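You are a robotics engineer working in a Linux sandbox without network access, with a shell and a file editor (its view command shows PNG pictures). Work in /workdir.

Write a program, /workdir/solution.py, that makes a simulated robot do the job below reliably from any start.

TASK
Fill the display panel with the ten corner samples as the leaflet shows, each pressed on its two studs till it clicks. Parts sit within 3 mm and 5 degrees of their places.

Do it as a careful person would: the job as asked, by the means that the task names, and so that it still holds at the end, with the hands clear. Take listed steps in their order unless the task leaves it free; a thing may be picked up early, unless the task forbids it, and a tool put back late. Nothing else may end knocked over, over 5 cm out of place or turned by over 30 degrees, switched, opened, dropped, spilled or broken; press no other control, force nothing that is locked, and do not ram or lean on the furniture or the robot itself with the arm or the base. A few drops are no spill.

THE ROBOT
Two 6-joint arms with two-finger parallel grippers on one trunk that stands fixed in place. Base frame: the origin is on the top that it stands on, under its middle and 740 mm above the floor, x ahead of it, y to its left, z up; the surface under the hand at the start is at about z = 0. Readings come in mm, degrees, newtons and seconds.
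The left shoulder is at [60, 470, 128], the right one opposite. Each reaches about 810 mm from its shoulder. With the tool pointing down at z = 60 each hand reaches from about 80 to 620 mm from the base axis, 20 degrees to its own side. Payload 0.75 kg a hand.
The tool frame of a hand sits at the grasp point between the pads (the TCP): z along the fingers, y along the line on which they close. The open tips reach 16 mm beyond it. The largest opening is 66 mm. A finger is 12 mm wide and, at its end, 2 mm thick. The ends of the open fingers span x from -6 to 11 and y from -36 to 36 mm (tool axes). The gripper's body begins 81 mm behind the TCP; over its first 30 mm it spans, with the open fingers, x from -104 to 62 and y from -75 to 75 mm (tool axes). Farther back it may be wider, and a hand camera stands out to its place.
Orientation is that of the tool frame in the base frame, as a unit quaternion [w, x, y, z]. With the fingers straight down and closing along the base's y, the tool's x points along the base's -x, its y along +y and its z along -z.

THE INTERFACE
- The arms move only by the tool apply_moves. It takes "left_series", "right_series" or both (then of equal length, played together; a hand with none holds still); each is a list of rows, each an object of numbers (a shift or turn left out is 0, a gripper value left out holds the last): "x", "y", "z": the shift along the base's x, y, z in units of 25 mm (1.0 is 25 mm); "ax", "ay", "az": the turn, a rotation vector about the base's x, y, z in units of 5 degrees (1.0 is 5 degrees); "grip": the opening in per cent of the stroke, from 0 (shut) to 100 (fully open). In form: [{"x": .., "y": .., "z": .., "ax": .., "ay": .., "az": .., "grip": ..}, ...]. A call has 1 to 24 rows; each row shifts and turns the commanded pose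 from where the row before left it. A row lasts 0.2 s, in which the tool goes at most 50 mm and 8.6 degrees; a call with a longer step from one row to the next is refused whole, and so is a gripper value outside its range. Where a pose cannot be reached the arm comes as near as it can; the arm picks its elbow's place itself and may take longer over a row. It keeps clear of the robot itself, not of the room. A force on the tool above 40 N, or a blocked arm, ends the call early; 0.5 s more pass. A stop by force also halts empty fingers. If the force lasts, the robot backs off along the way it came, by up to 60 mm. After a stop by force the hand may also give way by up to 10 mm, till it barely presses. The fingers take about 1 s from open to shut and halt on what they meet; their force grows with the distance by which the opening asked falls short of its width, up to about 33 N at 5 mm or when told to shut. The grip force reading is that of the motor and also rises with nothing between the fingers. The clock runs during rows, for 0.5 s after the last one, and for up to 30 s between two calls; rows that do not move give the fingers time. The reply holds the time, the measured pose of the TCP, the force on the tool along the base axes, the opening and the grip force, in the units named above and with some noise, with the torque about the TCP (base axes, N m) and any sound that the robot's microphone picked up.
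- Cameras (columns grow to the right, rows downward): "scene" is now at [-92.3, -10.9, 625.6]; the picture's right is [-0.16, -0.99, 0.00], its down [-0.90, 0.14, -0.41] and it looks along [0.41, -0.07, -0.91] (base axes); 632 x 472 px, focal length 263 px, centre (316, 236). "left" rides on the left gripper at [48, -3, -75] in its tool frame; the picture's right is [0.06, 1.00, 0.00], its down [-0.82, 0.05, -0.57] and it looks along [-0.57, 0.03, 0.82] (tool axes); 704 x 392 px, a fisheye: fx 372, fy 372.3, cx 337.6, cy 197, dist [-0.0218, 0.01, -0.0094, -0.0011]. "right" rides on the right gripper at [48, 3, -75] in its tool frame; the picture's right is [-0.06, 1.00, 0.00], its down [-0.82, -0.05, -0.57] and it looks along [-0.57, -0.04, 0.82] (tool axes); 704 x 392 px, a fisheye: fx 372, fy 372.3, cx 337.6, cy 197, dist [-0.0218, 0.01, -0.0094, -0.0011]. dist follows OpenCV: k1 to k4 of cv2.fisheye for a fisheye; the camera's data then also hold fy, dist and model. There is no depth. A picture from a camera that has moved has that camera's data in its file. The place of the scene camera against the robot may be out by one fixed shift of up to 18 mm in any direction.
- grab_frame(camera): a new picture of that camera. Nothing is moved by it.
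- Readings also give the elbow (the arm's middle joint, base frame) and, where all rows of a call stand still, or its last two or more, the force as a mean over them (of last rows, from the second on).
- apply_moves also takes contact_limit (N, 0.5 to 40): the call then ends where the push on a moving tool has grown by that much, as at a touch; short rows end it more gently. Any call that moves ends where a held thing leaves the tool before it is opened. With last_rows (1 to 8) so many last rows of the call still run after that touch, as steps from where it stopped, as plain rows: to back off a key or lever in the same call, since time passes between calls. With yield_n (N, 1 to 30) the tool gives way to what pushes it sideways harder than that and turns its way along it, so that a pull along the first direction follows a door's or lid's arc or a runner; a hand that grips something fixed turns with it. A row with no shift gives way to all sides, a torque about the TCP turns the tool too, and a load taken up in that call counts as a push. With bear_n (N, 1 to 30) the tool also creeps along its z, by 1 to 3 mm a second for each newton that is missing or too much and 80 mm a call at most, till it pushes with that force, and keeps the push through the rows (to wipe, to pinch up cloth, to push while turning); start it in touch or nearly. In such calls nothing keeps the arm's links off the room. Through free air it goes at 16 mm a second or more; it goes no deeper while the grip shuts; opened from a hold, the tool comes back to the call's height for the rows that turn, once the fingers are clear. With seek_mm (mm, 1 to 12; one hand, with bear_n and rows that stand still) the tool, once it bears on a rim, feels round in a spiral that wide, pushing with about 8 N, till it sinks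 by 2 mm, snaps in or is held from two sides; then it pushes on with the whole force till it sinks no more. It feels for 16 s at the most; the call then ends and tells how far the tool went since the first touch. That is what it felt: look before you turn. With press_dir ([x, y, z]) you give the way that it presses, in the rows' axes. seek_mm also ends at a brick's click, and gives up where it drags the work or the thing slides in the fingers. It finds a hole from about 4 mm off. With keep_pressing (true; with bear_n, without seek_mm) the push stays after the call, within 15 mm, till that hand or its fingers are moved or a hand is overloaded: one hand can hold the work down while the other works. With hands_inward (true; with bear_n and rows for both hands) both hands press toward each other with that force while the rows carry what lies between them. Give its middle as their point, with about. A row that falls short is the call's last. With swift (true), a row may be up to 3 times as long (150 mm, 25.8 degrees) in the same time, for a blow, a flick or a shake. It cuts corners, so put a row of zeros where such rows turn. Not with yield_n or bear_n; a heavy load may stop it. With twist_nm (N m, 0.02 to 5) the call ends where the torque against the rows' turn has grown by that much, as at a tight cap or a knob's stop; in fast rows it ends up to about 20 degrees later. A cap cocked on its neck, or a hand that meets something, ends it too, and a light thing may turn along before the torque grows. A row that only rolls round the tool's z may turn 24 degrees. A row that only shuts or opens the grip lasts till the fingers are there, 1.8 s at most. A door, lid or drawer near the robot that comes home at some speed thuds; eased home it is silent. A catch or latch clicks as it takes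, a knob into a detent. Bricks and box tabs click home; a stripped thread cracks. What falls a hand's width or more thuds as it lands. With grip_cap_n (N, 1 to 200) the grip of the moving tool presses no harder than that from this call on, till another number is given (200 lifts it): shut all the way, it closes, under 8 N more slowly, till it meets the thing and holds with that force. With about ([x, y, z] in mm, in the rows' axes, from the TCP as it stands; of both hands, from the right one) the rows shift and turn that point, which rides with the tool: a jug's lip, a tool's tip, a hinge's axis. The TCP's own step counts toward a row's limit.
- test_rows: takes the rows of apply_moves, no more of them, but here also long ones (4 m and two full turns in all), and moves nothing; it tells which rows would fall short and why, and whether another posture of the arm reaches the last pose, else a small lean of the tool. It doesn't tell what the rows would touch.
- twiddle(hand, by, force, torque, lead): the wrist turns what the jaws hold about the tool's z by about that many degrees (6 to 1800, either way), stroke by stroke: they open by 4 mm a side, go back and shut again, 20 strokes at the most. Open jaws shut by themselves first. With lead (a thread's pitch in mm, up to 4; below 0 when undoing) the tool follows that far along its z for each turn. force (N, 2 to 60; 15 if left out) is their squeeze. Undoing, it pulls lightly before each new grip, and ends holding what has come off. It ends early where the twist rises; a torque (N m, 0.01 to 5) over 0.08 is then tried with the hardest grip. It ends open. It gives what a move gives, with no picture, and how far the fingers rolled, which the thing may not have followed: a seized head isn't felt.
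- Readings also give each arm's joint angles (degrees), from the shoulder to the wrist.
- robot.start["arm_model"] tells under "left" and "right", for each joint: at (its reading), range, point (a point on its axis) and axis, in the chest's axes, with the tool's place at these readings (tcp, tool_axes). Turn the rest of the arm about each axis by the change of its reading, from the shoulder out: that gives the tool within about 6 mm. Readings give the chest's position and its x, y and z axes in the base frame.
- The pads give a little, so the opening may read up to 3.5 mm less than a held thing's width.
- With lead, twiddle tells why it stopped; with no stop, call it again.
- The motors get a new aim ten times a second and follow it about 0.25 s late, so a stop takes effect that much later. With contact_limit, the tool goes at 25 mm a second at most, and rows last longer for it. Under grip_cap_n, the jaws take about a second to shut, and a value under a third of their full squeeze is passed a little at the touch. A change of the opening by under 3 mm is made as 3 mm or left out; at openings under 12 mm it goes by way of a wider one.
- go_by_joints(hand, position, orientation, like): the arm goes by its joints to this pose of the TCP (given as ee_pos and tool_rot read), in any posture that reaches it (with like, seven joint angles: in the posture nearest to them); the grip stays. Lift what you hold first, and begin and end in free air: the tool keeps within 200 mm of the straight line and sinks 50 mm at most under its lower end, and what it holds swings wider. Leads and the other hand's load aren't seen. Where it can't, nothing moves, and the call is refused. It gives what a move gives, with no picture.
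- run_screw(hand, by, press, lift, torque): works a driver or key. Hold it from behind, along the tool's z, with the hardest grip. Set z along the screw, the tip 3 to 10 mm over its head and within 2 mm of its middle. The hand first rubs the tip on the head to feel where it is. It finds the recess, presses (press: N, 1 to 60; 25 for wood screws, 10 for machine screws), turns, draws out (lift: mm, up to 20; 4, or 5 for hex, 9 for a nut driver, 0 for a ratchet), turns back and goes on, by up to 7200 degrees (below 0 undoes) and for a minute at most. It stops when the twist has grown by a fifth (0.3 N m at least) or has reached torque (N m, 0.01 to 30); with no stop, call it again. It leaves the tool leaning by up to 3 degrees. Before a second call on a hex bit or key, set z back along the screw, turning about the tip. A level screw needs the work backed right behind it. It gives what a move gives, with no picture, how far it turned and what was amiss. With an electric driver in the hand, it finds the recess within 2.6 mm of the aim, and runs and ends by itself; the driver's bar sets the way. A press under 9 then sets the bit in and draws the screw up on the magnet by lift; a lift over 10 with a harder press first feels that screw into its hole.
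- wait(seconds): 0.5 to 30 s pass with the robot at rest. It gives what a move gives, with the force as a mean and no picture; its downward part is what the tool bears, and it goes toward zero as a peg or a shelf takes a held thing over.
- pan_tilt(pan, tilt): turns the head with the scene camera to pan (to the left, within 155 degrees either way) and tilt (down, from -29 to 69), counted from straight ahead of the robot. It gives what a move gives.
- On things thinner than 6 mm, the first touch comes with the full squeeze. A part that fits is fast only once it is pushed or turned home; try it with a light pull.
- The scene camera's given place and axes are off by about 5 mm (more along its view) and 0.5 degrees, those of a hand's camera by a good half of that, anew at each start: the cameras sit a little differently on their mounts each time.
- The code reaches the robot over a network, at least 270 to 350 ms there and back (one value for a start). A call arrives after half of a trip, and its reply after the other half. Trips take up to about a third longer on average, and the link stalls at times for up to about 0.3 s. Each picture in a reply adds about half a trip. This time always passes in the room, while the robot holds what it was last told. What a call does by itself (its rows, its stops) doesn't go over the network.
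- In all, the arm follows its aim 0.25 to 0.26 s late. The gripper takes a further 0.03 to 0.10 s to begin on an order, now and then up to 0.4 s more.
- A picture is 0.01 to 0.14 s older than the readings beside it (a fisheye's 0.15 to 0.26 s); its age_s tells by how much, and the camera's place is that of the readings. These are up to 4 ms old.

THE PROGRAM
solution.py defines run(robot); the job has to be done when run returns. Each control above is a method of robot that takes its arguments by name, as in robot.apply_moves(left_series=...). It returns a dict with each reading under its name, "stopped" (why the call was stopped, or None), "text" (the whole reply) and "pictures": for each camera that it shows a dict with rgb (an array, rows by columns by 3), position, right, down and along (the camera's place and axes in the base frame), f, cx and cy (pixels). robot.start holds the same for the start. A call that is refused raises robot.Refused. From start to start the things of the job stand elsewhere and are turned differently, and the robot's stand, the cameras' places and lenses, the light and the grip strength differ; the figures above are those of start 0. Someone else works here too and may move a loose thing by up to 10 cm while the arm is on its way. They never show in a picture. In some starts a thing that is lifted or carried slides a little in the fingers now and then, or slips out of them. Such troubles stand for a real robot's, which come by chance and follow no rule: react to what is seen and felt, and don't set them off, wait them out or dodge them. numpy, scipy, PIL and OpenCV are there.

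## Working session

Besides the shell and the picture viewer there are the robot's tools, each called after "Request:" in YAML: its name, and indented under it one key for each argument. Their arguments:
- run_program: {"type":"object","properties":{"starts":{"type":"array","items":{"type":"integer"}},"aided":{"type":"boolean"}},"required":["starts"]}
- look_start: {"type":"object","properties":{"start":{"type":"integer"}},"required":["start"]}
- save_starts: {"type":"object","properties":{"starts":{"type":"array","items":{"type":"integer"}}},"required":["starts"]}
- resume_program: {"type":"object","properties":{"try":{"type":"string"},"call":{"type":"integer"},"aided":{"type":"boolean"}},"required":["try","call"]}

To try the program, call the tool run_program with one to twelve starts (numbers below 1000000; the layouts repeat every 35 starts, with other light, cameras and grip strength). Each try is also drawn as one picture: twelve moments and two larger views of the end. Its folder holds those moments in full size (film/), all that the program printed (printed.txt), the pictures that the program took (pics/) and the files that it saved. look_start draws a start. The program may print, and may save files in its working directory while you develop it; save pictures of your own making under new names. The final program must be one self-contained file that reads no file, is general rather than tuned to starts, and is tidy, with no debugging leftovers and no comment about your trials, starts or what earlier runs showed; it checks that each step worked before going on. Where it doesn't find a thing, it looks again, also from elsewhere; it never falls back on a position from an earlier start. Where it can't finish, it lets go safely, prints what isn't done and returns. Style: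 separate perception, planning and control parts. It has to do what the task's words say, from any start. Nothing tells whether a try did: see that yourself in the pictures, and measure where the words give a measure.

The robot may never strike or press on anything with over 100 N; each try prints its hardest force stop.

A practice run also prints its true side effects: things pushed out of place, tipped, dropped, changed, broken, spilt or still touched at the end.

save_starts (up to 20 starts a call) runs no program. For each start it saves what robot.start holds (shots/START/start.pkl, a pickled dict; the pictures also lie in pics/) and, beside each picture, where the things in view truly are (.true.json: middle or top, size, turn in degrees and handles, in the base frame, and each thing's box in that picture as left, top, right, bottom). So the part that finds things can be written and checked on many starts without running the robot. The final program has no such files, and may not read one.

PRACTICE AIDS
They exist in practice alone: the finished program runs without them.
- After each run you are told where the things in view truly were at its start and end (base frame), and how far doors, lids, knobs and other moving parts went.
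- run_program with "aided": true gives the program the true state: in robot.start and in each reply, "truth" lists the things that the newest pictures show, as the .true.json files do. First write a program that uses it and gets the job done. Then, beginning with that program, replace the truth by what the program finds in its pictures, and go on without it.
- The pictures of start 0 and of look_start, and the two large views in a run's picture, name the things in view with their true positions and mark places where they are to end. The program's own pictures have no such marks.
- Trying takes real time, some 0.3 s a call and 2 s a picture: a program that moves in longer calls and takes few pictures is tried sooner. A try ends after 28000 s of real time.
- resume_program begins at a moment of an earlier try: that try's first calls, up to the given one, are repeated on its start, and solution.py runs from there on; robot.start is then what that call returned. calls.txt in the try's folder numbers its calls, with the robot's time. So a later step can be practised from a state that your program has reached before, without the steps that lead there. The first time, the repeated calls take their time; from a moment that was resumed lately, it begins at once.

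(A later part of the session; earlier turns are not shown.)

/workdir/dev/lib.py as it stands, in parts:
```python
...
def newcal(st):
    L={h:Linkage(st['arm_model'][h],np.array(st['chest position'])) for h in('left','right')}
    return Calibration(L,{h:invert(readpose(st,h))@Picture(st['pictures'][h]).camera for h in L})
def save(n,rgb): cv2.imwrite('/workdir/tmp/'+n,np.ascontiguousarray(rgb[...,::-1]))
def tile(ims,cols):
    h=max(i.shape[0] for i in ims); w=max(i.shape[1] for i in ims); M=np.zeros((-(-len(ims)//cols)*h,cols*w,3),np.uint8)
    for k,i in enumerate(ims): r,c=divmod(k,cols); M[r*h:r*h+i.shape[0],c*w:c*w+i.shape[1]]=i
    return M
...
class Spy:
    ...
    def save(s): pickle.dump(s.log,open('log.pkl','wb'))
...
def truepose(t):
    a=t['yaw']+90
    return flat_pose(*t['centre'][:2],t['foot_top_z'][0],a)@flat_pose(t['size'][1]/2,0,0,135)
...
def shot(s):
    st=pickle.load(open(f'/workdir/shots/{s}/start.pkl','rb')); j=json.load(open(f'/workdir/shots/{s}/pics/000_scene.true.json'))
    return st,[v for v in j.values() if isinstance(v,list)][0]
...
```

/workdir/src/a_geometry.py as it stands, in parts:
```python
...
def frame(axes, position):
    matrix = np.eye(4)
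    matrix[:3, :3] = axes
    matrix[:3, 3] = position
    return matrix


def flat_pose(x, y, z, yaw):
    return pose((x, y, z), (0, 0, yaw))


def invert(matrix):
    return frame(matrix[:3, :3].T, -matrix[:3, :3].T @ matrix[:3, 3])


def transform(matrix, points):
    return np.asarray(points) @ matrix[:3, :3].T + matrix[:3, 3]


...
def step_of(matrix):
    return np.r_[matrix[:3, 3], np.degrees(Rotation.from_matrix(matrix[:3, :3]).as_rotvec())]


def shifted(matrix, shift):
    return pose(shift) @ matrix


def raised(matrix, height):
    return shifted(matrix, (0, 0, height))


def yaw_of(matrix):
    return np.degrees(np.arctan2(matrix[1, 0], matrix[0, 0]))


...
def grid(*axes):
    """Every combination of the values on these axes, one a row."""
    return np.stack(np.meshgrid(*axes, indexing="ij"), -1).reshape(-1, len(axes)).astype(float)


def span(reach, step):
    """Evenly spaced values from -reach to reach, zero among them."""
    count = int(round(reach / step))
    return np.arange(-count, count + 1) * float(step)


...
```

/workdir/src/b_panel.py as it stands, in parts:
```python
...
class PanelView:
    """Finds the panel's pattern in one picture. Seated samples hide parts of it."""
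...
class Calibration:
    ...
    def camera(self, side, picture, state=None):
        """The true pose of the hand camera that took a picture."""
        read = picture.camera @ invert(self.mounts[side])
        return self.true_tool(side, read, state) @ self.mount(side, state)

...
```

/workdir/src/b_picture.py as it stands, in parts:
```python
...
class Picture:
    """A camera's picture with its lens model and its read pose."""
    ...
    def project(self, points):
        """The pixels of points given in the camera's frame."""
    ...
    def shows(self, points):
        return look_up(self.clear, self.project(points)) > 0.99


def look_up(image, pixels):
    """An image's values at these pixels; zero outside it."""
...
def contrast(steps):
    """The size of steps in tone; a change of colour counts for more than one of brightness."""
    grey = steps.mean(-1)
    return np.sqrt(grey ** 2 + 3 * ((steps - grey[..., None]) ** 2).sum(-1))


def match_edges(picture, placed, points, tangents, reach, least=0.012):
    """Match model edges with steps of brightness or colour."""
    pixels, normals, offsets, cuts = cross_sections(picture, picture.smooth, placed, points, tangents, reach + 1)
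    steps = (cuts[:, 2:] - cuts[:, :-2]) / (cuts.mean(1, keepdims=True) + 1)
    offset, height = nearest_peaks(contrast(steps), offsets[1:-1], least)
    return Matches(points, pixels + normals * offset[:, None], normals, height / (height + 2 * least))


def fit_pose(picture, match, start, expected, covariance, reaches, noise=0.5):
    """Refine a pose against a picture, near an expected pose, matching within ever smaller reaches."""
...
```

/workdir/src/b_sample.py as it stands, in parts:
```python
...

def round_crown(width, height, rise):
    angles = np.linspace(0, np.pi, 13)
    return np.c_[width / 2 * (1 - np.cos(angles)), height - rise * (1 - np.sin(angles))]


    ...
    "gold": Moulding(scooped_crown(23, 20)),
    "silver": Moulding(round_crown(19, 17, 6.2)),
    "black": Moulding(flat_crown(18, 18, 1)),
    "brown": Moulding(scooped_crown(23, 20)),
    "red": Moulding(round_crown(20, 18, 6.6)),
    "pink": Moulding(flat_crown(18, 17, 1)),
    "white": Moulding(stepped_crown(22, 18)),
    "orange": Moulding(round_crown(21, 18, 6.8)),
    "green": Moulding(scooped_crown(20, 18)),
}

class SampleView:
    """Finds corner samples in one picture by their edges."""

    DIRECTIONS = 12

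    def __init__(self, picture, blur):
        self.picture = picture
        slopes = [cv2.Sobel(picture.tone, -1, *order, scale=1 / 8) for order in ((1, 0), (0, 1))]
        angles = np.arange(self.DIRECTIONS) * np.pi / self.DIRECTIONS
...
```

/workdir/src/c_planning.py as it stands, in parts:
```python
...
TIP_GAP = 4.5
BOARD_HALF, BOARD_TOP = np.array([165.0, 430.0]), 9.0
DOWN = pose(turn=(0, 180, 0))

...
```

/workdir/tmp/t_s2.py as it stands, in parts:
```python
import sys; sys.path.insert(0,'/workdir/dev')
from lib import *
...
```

Request:
save_starts:
  starts: [60,61,62,63,64,65,66,67,68,69,70,71,72,73,74,75,76,77,78,79]

```text
shots/60: start.pkl, pics/000_scene.true.json, pics/000_right.true.json, pics/000_left.true.json
shots/61: start.pkl, pics/000_scene.true.json, pics/000_right.true.json, pics/000_left.true.json
shots/62: start.pkl, pics/000_scene.true.json, pics/000_right.true.json, pics/000_left.true.json
shots/63: start.pkl, pics/000_scene.true.json, pics/000_right.true.json, pics/000_left.true.json
shots/64: start.pkl, pics/000_scene.true.json, pics/000_right.true.json, pics/000_left.true.json
shots/65: start.pkl, pics/000_scene.true.json, pics/000_right.true.json, pics/000_left.true.json
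shots/66: start.pkl, pics/000_scene.true.json, pics/000_right.true.json, pics/000_left.true.json
shots/67: start.pkl, pics/000_scene.true.json, pics/000_right.true.json, pics/000_left.true.json
shots/68: start.pkl, pics/000_scene.true.json, pics/000_right.true.json, pics/000_left.true.json
shots/69: start.pkl, pics/000_scene.true.json, pics/000_right.true.json, pics/000_left.true.json
shots/70: start.pkl, pics/000_scene.true.json, pics/000_right.true.json, pics/000_left.true.json
shots/71: start.pkl, pics/000_scene.true.json, pics/000_right.true.json, pics/000_left.true.json
shots/72: start.pkl, pics/000_scene.true.json, pics/000_right.true.json, pics/000_left.true.json
shots/73: start.pkl, pics/000_scene.true.json, pics/000_right.true.json, pics/000_left.true.json
shots/74: start.pkl, pics/000_scene.true.json, pics/000_right.true.json, pics/000_left.true.json
shots/75: start.pkl, pics/000_scene.true.json, pics/000_right.true.json, pics/000_left.true.json
shots/76: start.pkl, pics/000_scene.true.json, pics/000_right.true.json, pics/000_left.true.json
shots/77: start.pkl, pics/000_scene.true.json, pics/000_right.true.json, pics/000_left.true.json
shots/78: start.pkl, pics/000_scene.true.json, pics/000_right.true.json, pics/000_left.true.json
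shots/79: start.pkl, pics/000_scene.true.json, pics/000_right.true.json, pics/000_left.true.json
```

```bash
cd /workdir; python - <<'E'
s=open('src/b_sample.py').read()
s=s[:s.index('class SampleView')].rstrip()+'\n'
s=s.replace('''def round_crown(width, height, rise):
    angles = np.linspace(0, np.pi, 13)
    return np.c_[width / 2 * (1 - np.cos(angles)), height - rise * (1 - np.sin(angles))]
''','''def round_crown(width, height):
    shares = np.array([0, 0.075, 0.15, 0.25, 0.37, 0.5, 0.63, 0.75, 0.85, 0.925, 1])
    return np.c_[width * shares, height * (0.69 + 0.31 * np.sin(np.pi * shares).clip(0) ** 0.56)]
''').replace("(19, 17, 6.2)","(19, 17.2)").replace("(20, 18, 6.6)","(20, 18)").replace("(21, 18, 6.8)","(21, 18)")
open('src/b_sample.py','w').write(s)
s=open('src/b_picture.py').read()
s+='''

class EdgeView:
    """Finds things in one picture by the edges of their models. Poses are in the camera's frame."""

    DIRECTIONS = 12

    def __init__(self, picture, spacing, shrink, blur):
        self.picture, self.spacing, self.shrink = picture, spacing, shrink
        right, down = (cv2.Sobel(picture.tone, -1, *order, scale=1 / 8) for order in ((1, 0), (0, 1)))
        xx, yy, both = (self.shrunk(contrast(slope) ** 2) for slope in (right, down, right + down))
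        angles = np.arange(self.DIRECTIONS, dtype=np.float32)[:, None, None] * np.float32(np.pi / self.DIRECTIONS)
        cos, sin = np.cos(angles), np.sin(angles)
        steps = np.sqrt(np.maximum(xx * cos ** 2 + yy * sin ** 2 + (both - xx - yy) * cos * sin, 0))
        steps = np.maximum(steps - 1.5 * np.roll(steps, self.DIRECTIONS // 2, 0), 0)
        steps = steps / (steps + 0.03) * self.shrunk(picture.clear)
        self.steps = np.vstack([cv2.GaussianBlur(layer, (0, 0), blur / shrink) for layer in steps])

    def shrunk(self, image):
        return cv2.resize(image, None, fx=1 / self.shrink, fy=1 / self.shrink, interpolation=cv2.INTER_AREA)

    def scores(self, model, placed, shifts):
        """How well a model's edges fit at a pose that is moved by each of these shifts."""
        points, tangents, weights = model.edges(invert(placed)[:3, 3], 2.5 * self.spacing)
        points, tangents = transform(placed, points), tangents @ placed[:3, :3].T
        along = self.picture.project(points + tangents) - self.picture.project(points)
        layers = np.round(np.arctan2(along[:, 0], -along[:, 1]) / np.pi * self.DIRECTIONS) % self.DIRECTIONS
        pixels = self.picture.project((points + shifts[:, None]).astype(np.float32))
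        clear = look_up(self.picture.clear, pixels) * weights
        pixels = (pixels + 0.5) / self.shrink - 0.5
        pixels[..., 1] += layers * (len(self.steps) // self.DIRECTIONS)
        return (look_up(self.steps, pixels) * clear).sum(1) / (clear.sum(1) + 0.25 * weights.sum())

    def search(self, model, poses, shifts, count=1):
        """The best few of these poses, each moved by the shift that suits it best, with their scores."""
        found = []
        for placed in poses:
            scores = self.scores(model, placed, shifts)
            found.append((scores.max(), shifted(placed, shifts[scores.argmax()])))
        return sorted(found, key=lambda pair: -pair[0])[:count]

    def fit(self, model, start, covariance, reaches):
        """Refine a pose; the covariance, in the model's frame, says how it may differ."""
        def match(placed, reach):
            points, tangents, weights = model.edges(invert(placed)[:3, 3], self.spacing)
            seen = self.picture.shows(transform(placed, points))
            matches = match_edges(self.picture, placed, points[seen], tangents[seen], reach)
            matches.weights *= weights[seen]
            return matches
        return fit_pose(self.picture, match, start, start, covariance, reaches)


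@dataclass
class Slab:
    """The rectangular top of a board, round the origin of its frame."""
    half: np.ndarray

    def edges(self, eye, spacing):
        x, y = self.half
        edges = [(side * x, t, 0, 0, spacing / 3, 0) for side in (1, -1) for t in span(y - 2 * spacing, 2 * spacing)]
        edges += [(t, side * y, 0, spacing / 3, 0, 0) for side in (1, -1) for t in span(x - 2 * spacing, 2 * spacing)]
        return np.array(edges)[:, :3], np.array(edges)[:, 3:], np.ones(len(edges))
'''
open('src/b_picture.py','w').write(s)
E
cat > tmp/t_sc1.py <<'E'
import sys; sys.path.insert(0,'/workdir/dev')
from lib import *
cols={}; out=[]; cams={}
for s in range(80):
    st,T=shot(s); T={t['name'].split()[0]:t for t in T}; p=Picture(st['pictures']['scene']); t0=time.time()
    V=EdgeView(p,5.,1,1.3); back=invert(p.camera)
    B=Slab(BOARD_HALF); sc,pl=V.search(B,[back@flat_pose(370,0,9,a) for a in span(15,1.5)],grid(span(120,7),span(140,7),[0])@back[:3,:3].T)[0]
    f=V.fit(B,pl,np.diag([10,10,12,.5,.5,2.])**2,(5,3,2)); board=p.camera@f.placed; t1=time.time()
    Pn=Slab(PANEL_HALF); sc2,pl=V.search(Pn,[f.placed@flat_pose(0,0,16,a) for a in span(30,3)],grid(span(105,7),span(105,7),[0])@f.placed[:3,:3].T)[0]
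    g=PanelView(p).fit(pl,np.diag([3,3,1.5,.2,.2,1.])**2); pan=p.camera@g.placed; t2=time.time()
    tb=T['sample']['centre']; tp=T['display']['centre']
    if s%8==0 or f.support<.6 or g.support<.5: print(s,round(sc,2),round(f.support,2),board[:3,3]-(*tb[:2],9),round(yaw_of(board),1),'|',round(sc2,2),round(g.support,2),g.count,step_of(invert(board)@pan),np.diff([t0,t1,t2]))
    out.append(np.r_[board[:3,3]-(*tb[:2],9),step_of(invert(board)@pan),sc,f.support,sc2,g.support])
    cam=flat_pose(*tb[:2],9,0)@invert(f.placed); cams[s]=cam
out=np.array(out); print(out.mean(0),out.std(0),out.min(0),out.max(0),sep='\n')
pickle.dump(cams,open('tmp/cams.pkl','wb'))
E
OMP_NUM_THREADS=1 timeout 560 python tmp/t_sc1.py
```

```text
0 0.53 0.9 [-10.01   0.33   2.47] 0.4 | 0.59 0.84 330 [ 0.22  3.01 16.95 -0.48 -0.49 -0.21] [0.41 0.22]
8 0.5 0.86 [11.96 13.36  0.9 ] 0.5 | 0.57 0.83 325 [-9.33 -1.38 21.82 -0.41 -1.13 -0.19] [0.34 0.22]
16 0.49 0.89 [-10.47  -0.43   2.72] -0.0 | 0.59 0.78 304 [ 0.26  0.66 16.54 -0.06 -0.28 -0.03] [0.32 0.21]
24 0.4 0.73 [ 5.97 15.94  0.5 ] -0.5 | 0.58 0.88 344 [ -3.68 -16.32   7.03   0.3   -0.17   0.16] [0.32 0.23]
32 0.5 0.72 [13.62  9.16 -1.6 ] 0.7 | 0.58 0.88 345 [-2.72 -6.5  15.51  0.99  0.32 -0.57] [0.33 0.23]
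40 0.46 0.67 [ 7.95 -3.57 -6.16] 1.2 | 0.58 0.55 215 [-4.59 -4.2  15.44  0.43 -0.09 -0.45] [0.37 0.23]
48 0.5 0.87 [14.22 12.32 -1.09] 0.4 | 0.61 0.81 315 [-8.3   1.44 14.41 -0.25  1.14 -0.15] [0.32 0.22]
56 0.55 0.93 [13.65 17.1  -1.85] -0.0 | 0.57 0.72 281 [-10.01  -4.43  22.43   0.01  -1.05   0.05] [0.33 0.23]
64 0.48 0.71 [  3.03 -29.25   5.4 ] 0.3 | 0.57 0.77 302 [-4.   11.85  4.67 -0.4   0.4  -0.17] [0.33 0.22]
72 0.48 0.89 [ 5.33 -7.95 -4.09] 0.0 | 0.58 0.83 323 [-1.46 -1.65 20.36 -0.25  0.02 -0.06] [0.33 0.23]
[ 2.92  3.18 -0.64 -1.86 -2.4  14.25  0.   -0.18 -0.09  0.48  0.82  0.59  0.81]
[10.63 11.2   2.67  4.23  6.48  5.07  0.42  0.6   0.33  0.03  0.08  0.01  0.08]
[-17.52 -29.25  -6.46 -12.36 -16.61   2.53  -0.9   -1.41  -1.13   0.4    0.64   0.56   0.55]
[30.14 21.56  5.83  6.07 14.18 26.17  1.21  1.43  0.92  0.55  0.95  0.62  0.89]
```

```bash
cd /workdir; python - <<'E'
s=open('src/c_planning.py').read()
s=s.replace("BOARD_HALF, BOARD_TOP = np.array([165.0, 430.0]), 9.0\n","")
open('src/c_planning.py','w').write(s)
E
cat > src/b_survey.py <<'E'


# ======================================================================
# Perception: the table, from the head's camera
# ======================================================================

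BOARD_HALF, BOARD_TOP = np.array([165.0, 430.0]), 9.0


class Survey:
    """Finds the panel, the board and the loose samples in a picture of the head's camera."""

    def __init__(self, picture):
        self.picture = picture
        self.edges = EdgeView(picture, spacing=5.0, shrink=1, blur=1.3)

    def search(self, model, camera, place, reach, turn, count=1):
        """A model's best poses in the camera's frame, within a reach and a turn of a level place."""
        back = invert(camera)
        poses = [back @ place @ flat_pose(0, 0, 0, yaw) for yaw in span(turn, 2.5)]
        shifts = grid(span(reach, 7), span(reach, 7), [0]) @ back[:3, :3].T
        return [placed for _, placed in self.edges.search(model, poses, shifts, count)]

    def panel(self, camera, seated=()):
        """The panel's pose in the camera's frame, or None."""
        view, spread = PanelView(self.picture, seated), np.diag([4, 4, 6, 0.2, 0.2, 1]) ** 2
        starts = self.search(Slab(PANEL_HALF), camera, flat_pose(360, 0, PANEL_TOP, 0), 160, 30, 2)
        fit = max((view.fit(start, spread) for start in starts), key=lambda fit: fit.support)
        return fit.placed if fit.support > 0.5 else None

    def board(self, camera, panel):
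        """The board's pose, looked for round the panel that lies on it."""
        start, = self.search(Slab(BOARD_HALF), camera, raised(panel, BOARD_TOP - PANEL_TOP), 110, 30)
        fit = self.edges.fit(Slab(BOARD_HALF), start, np.diag([6, 6, 0.1, 0.01, 0.01, 2]) ** 2, (4, 2))
        found = camera @ fit.placed
        return flat_pose(*found[:2, 3], BOARD_TOP, yaw_of(found))
E
cat > tmp/t_sc1.py <<'E'
import sys; sys.path.insert(0,'/workdir/dev')
from lib import *
cols={}; out=[]; cams={}
for s in range(int(sys.argv[1]),80,2):
    st,T=shot(s); T={t['name'].split()[0]:t for t in T}; p=Picture(st['pictures']['scene']); t0=time.time()
    V=Survey(p); pl=V.panel(p.camera); t1=time.time()
    if pl is None: print(s,'no panel'); continue
    tp=T['display']['centre']; pan=p.camera@pl; true=flat_pose(*tp[:2],25,0); cam=true@invert(pl); b=V.board(cam,true); t2=time.time()
    out.append(np.r_[step_of(invert(true)@pan),step_of(invert(true)@b)[[0,1,5]],t1-t0,t2-t1]); cams[s]=cam
out=np.array(out); print(out.mean(0),out.std(0),out.min(0),out.max(0),sep='\n')
pickle.dump(cams,open(f'tmp/cams{sys.argv[1]}.pkl','wb'))
E
OMP_NUM_THREADS=1 timeout 560 python tmp/t_sc1.py 0 > tmp/o1.txt & OMP_NUM_THREADS=1 timeout 560 python tmp/t_sc1.py 1; wait; cat tmp/o1.txt
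cat > tmp/t_sc2.py <<'E'
import sys; sys.path.insert(0,'/workdir/dev')
from lib import *
cams={**pickle.load(open('tmp/cams0.pkl','rb')),**pickle.load(open('tmp/cams1.pkl','rb'))}
cols={n:[] for n in MOULDINGS}; cols['board']=[]; cols['wood']=[]; ims=[]; whites=[]
for s in sorted(cams):
    st,T=shot(s); T={t['name'].split()[0]:t for t in T}; p=Picture(st['pictures']['scene']); back=invert(cams[s]); c=T['display']['centre']
    at=lambda P:look_up(p.tone,p.project(transform(back,P)))
    white=np.median(at(grid(span(100,10),span(100,10),[25])+(*c[:2],0)),0); whites.append(np.exp(white)-10)
    cols['board'].append(np.median(at(grid(span(140,10),[-170,170,-300,300],[9])+(*c[:2],0)),0)-white)
    cols['wood'].append(np.median(at(grid([-200,-250],span(300,10),[0])+(*c[:2],0)),0)-white)
    for n,m in MOULDINGS.items():
        if n not in T: print(s,n,'missing'); continue
        leg=grid(np.arange(10,70,4),m.width*np.array([.3,.5,.7]),[m.height-5]); P=transform(truepose(T[n]),np.r_[leg,leg[:,[1,0,2]]])
        cols[n].append(np.median(at(P),0)-white)
        if n=='silver' and len(ims)<48:
            x,y=p.project(transform(back,P)).mean(0).astype(int); im=p.rgb[max(y-25,0):y+25,x-30:x+30]; ims.append(cv2.resize(im,None,fx=4,fy=4,interpolation=cv2.INTER_CUBIC))
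M=np.array([[1/3,1/3,1/3],[1,-1,0],[0,1,-1]]).T
print(np.min(whites,0),np.max(whites,0))
for n,v in cols.items(): v=np.array(v); print(f'{n:7}',np.median(v,0),'|',np.median(v@M,0),(v@M).std(0),(v@M).min(0),(v@M).max(0))
save('m0.png',tile(ims,8))
E
OMP_NUM_THREADS=1 timeout 560 python tmp/t_sc2.py
```

```text
[ 1.67 -0.37 -3.26  0.03 -0.13  0.08  1.35  0.09 -0.02  0.52  0.23]
[9.83 9.48 5.   0.23 0.19 0.29 3.4  0.46 0.03 0.03 0.01]
[-21.19 -17.97 -14.77  -0.4   -0.5   -0.82  -0.71  -0.93  -0.08   0.46   0.18]
[17.3  21.91  4.51  0.52  0.27  0.67  8.39  1.05  0.07  0.64  0.24]
[ 1.18  1.88 -2.35  0.05 -0.13  0.03  2.04  0.35 -0.02  0.51  0.22]
[8.88 9.02 5.76 0.24 0.23 0.3  3.9  1.66 0.03 0.03 0.01]
[-14.97 -18.49 -13.67  -0.38  -0.53  -0.67  -0.58  -0.61  -0.09   0.44   0.17]
[18.96 17.6   9.48  0.62  0.38  0.96  8.96 10.48  0.05  0.63  0.24]
[111.29  98.51  76.31] [207.91 185.61 153.62]
blue    [-1.25 -0.77 -0.11] | [-0.71 -0.48 -0.66] [0.09 0.03 0.02] [-0.98 -0.52 -0.72] [-0.42 -0.39 -0.62]
gold    [-0.19 -0.43 -1.19] | [-0.61  0.23  0.77] [0.18 0.03 0.09] [-0.96  0.12  0.47] [-0.08  0.27  0.96]
silver  [-0.52 -0.39 -0.28] | [-0.39 -0.11 -0.11] [0.11 0.04 0.02] [-0.64 -0.18 -0.17] [ 0.1  -0.05 -0.07]
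black   [-1.23 -1.19 -1.06] | [-1.16 -0.04 -0.13] [0.06 0.02 0.01] [-1.41 -0.07 -0.16] [-0.91  0.04 -0.08]
brown   [-0.54 -0.73 -0.75] | [-0.67  0.2   0.02] [0.14 0.03 0.03] [-1.05  0.13 -0.06] [-0.36  0.29  0.11]
red     [-0.   -0.96 -0.95] | [-0.64  0.96 -0.01] [0.05 0.04 0.02] [-0.81  0.82 -0.04] [-0.49  1.07  0.03]
pink    [0.31 0.08 0.3 ] | [ 0.23  0.26 -0.23] [0.08 0.05 0.01] [ 0.06  0.1  -0.25] [ 0.45  0.32 -0.2 ]
white   [0.25 0.29 0.38] | [ 0.31 -0.05 -0.08] [0.05 0.01 0.01] [-0.01 -0.07 -0.11] [ 0.38 -0.02 -0.04]
orange  [ 0.21 -0.26 -0.99] | [-0.35  0.48  0.71] [0.07 0.03 0.07] [-0.58  0.33  0.45] [-0.23  0.52  0.9 ]
green   [-0.94 -0.34 -0.66] | [-0.65 -0.6   0.31] [0.1  0.05 0.03] [-0.99 -0.69  0.25] [-0.46 -0.49  0.39]
board   [-0.48 -0.44 -0.35] | [-0.43 -0.04 -0.1 ] [0.08 0.01 0.01] [-0.71 -0.09 -0.12] [-0.31  0.04 -0.06]
wood    [ 0.11 -0.03 -0.26] | [-0.06  0.15  0.22] [0.06 0.01 0.01] [-0.26  0.1   0.19] [0.17 0.17 0.25]
```

View /workdir/tmp/m0.png

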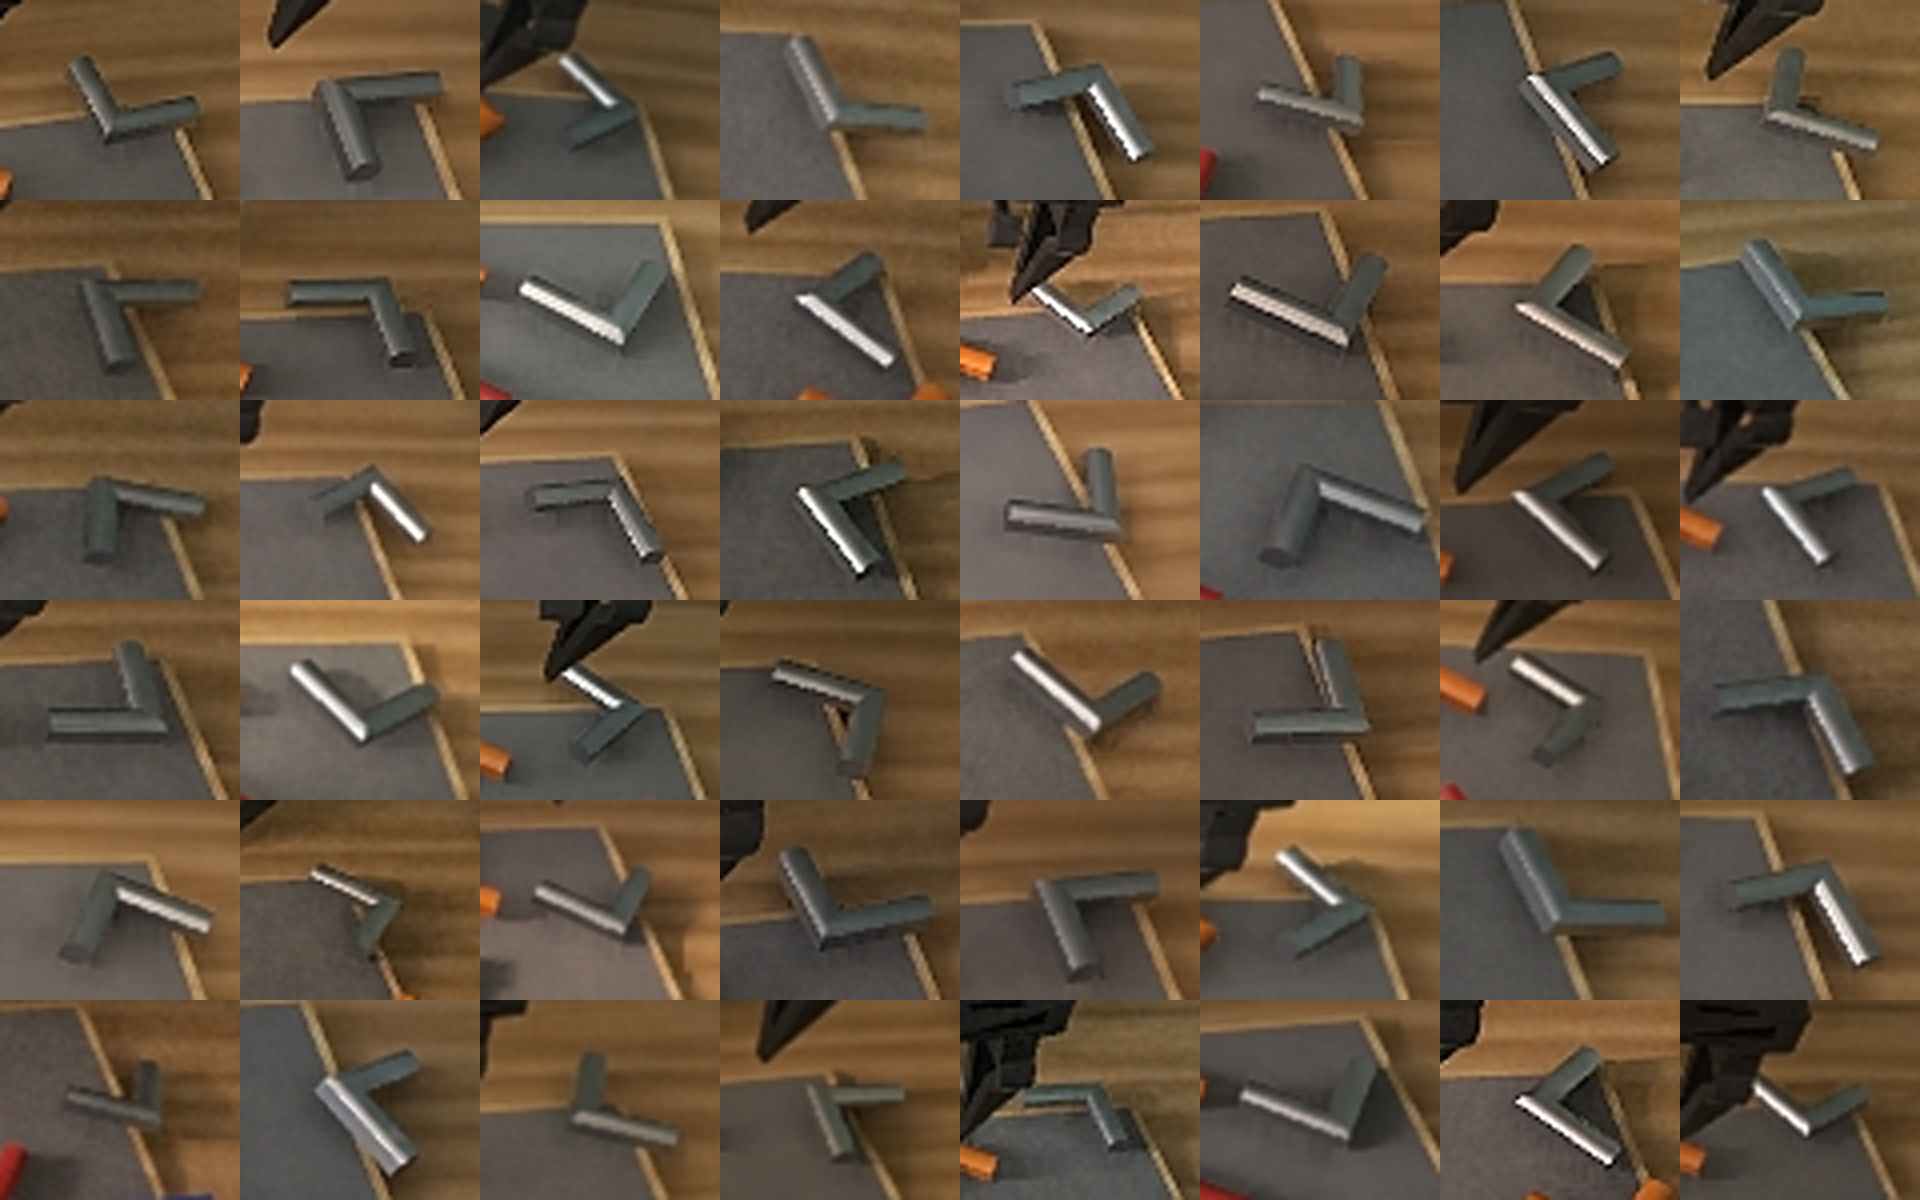

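```bash
cd /workdir; cat > tmp/t_rim.py <<'E'
import sys; sys.path.insert(0,'/workdir/dev')
from lib import *
cams={**pickle.load(open('tmp/cams0.pkl','rb')),**pickle.load(open('tmp/cams1.pkl','rb'))}
A=[];B=[]
for s in sorted(cams):
    st,T=shot(s); T={t['name'].split()[0]:t for t in T}; p=Picture(st['pictures']['scene']); back=invert(cams[s]); c=T['display']['centre']
    at=lambda P:look_up(p.tone,p.project(transform(back,P+(*c[:2],0))))
    o=np.arange(-16,12,1.); f=lambda v:v[...,0]-v[...,2]
    A.append([[np.median(f(at(grid([sg*(165+d)],np.r_[200:400:10,-400:-200:10],[9])))) for d in o] for sg in(1,-1)]+[[np.median(f(at(grid(span(140,10),[sg*(430+d)],[9])))) for d in o] for sg in(1,-1)])
    B.append([[np.median(at(grid([sg*(165+d)],np.r_[200:400:10,-400:-200:10],[9])).mean(1)) for d in o] for sg in(1,-1)]+[[np.median(at(grid(span(140,10),[sg*(430+d)],[9])).mean(1)) for d in o] for sg in(1,-1)])
print(o); print(np.mean(A,0)); print(np.mean(B,0)-4)
E
OMP_NUM_THREADS=1 timeout 560 python tmp/t_rim.py
```

```text
[-16. -15. -14. -13. -12. -11. -10.  -9.  -8.  -7.  -6.  -5.  -4.  -3.  -2.  -1.   0.   1.   2.   3.   4.   5.   6.   7.   8.   9.  10.  11.]
[[0.22 0.24 0.27 0.3  0.33 0.37 0.4  0.42 0.45 0.47 0.49 0.52 0.54 0.57 0.6  0.62 0.64 0.67 0.68 0.7  0.7  0.71 0.71 0.71 0.71 0.71 0.72 0.72]
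 [0.13 0.14 0.16 0.18 0.22 0.27 0.32 0.37 0.41 0.44 0.47 0.5  0.52 0.53 0.55 0.58 0.63 0.69 0.74 0.75 0.73 0.7  0.67 0.65 0.65 0.65 0.65 0.65]
 [0.19 0.2  0.22 0.25 0.28 0.32 0.36 0.4  0.43 0.46 0.48 0.5  0.52 0.54 0.56 0.6  0.65 0.71 0.77 0.8  0.81 0.8  0.77 0.75 0.73 0.72 0.72 0.71]
 [0.13 0.14 0.16 0.18 0.21 0.25 0.3  0.34 0.38 0.4  0.43 0.45 0.47 0.5  0.53 0.57 0.61 0.66 0.7  0.72 0.73 0.72 0.71 0.7  0.69 0.69 0.68 0.68]]
[[ 0.53  0.53  0.54  0.55  0.56  0.59  0.63  0.67  0.72  0.75  0.78  0.8   0.8   0.79  0.78  0.76  0.74  0.71  0.69  0.67  0.66  0.65  0.64  0.63  0.62  0.61  0.6   0.59]
 [ 0.53  0.53  0.53  0.52  0.53  0.54  0.57  0.62  0.69  0.77  0.84  0.88  0.89  0.89  0.86  0.8   0.68  0.55  0.45  0.42  0.43  0.48  0.53  0.56  0.58  0.59  0.6   0.61]
 [ 0.28  0.27  0.26  0.25  0.25  0.26  0.28  0.33  0.39  0.45  0.5   0.53  0.53  0.51  0.45  0.35  0.21  0.05 -0.1  -0.21 -0.28 -0.3  -0.31 -0.3  -0.29 -0.28 -0.27 -0.26]
 [ 0.47  0.47  0.46  0.46  0.46  0.48  0.5   0.55  0.6   0.66  0.72  0.75  0.76  0.74  0.7   0.64  0.56  0.46  0.38  0.33  0.3   0.29  0.3   0.3   0.31  0.32  0.33  0.33]]
```

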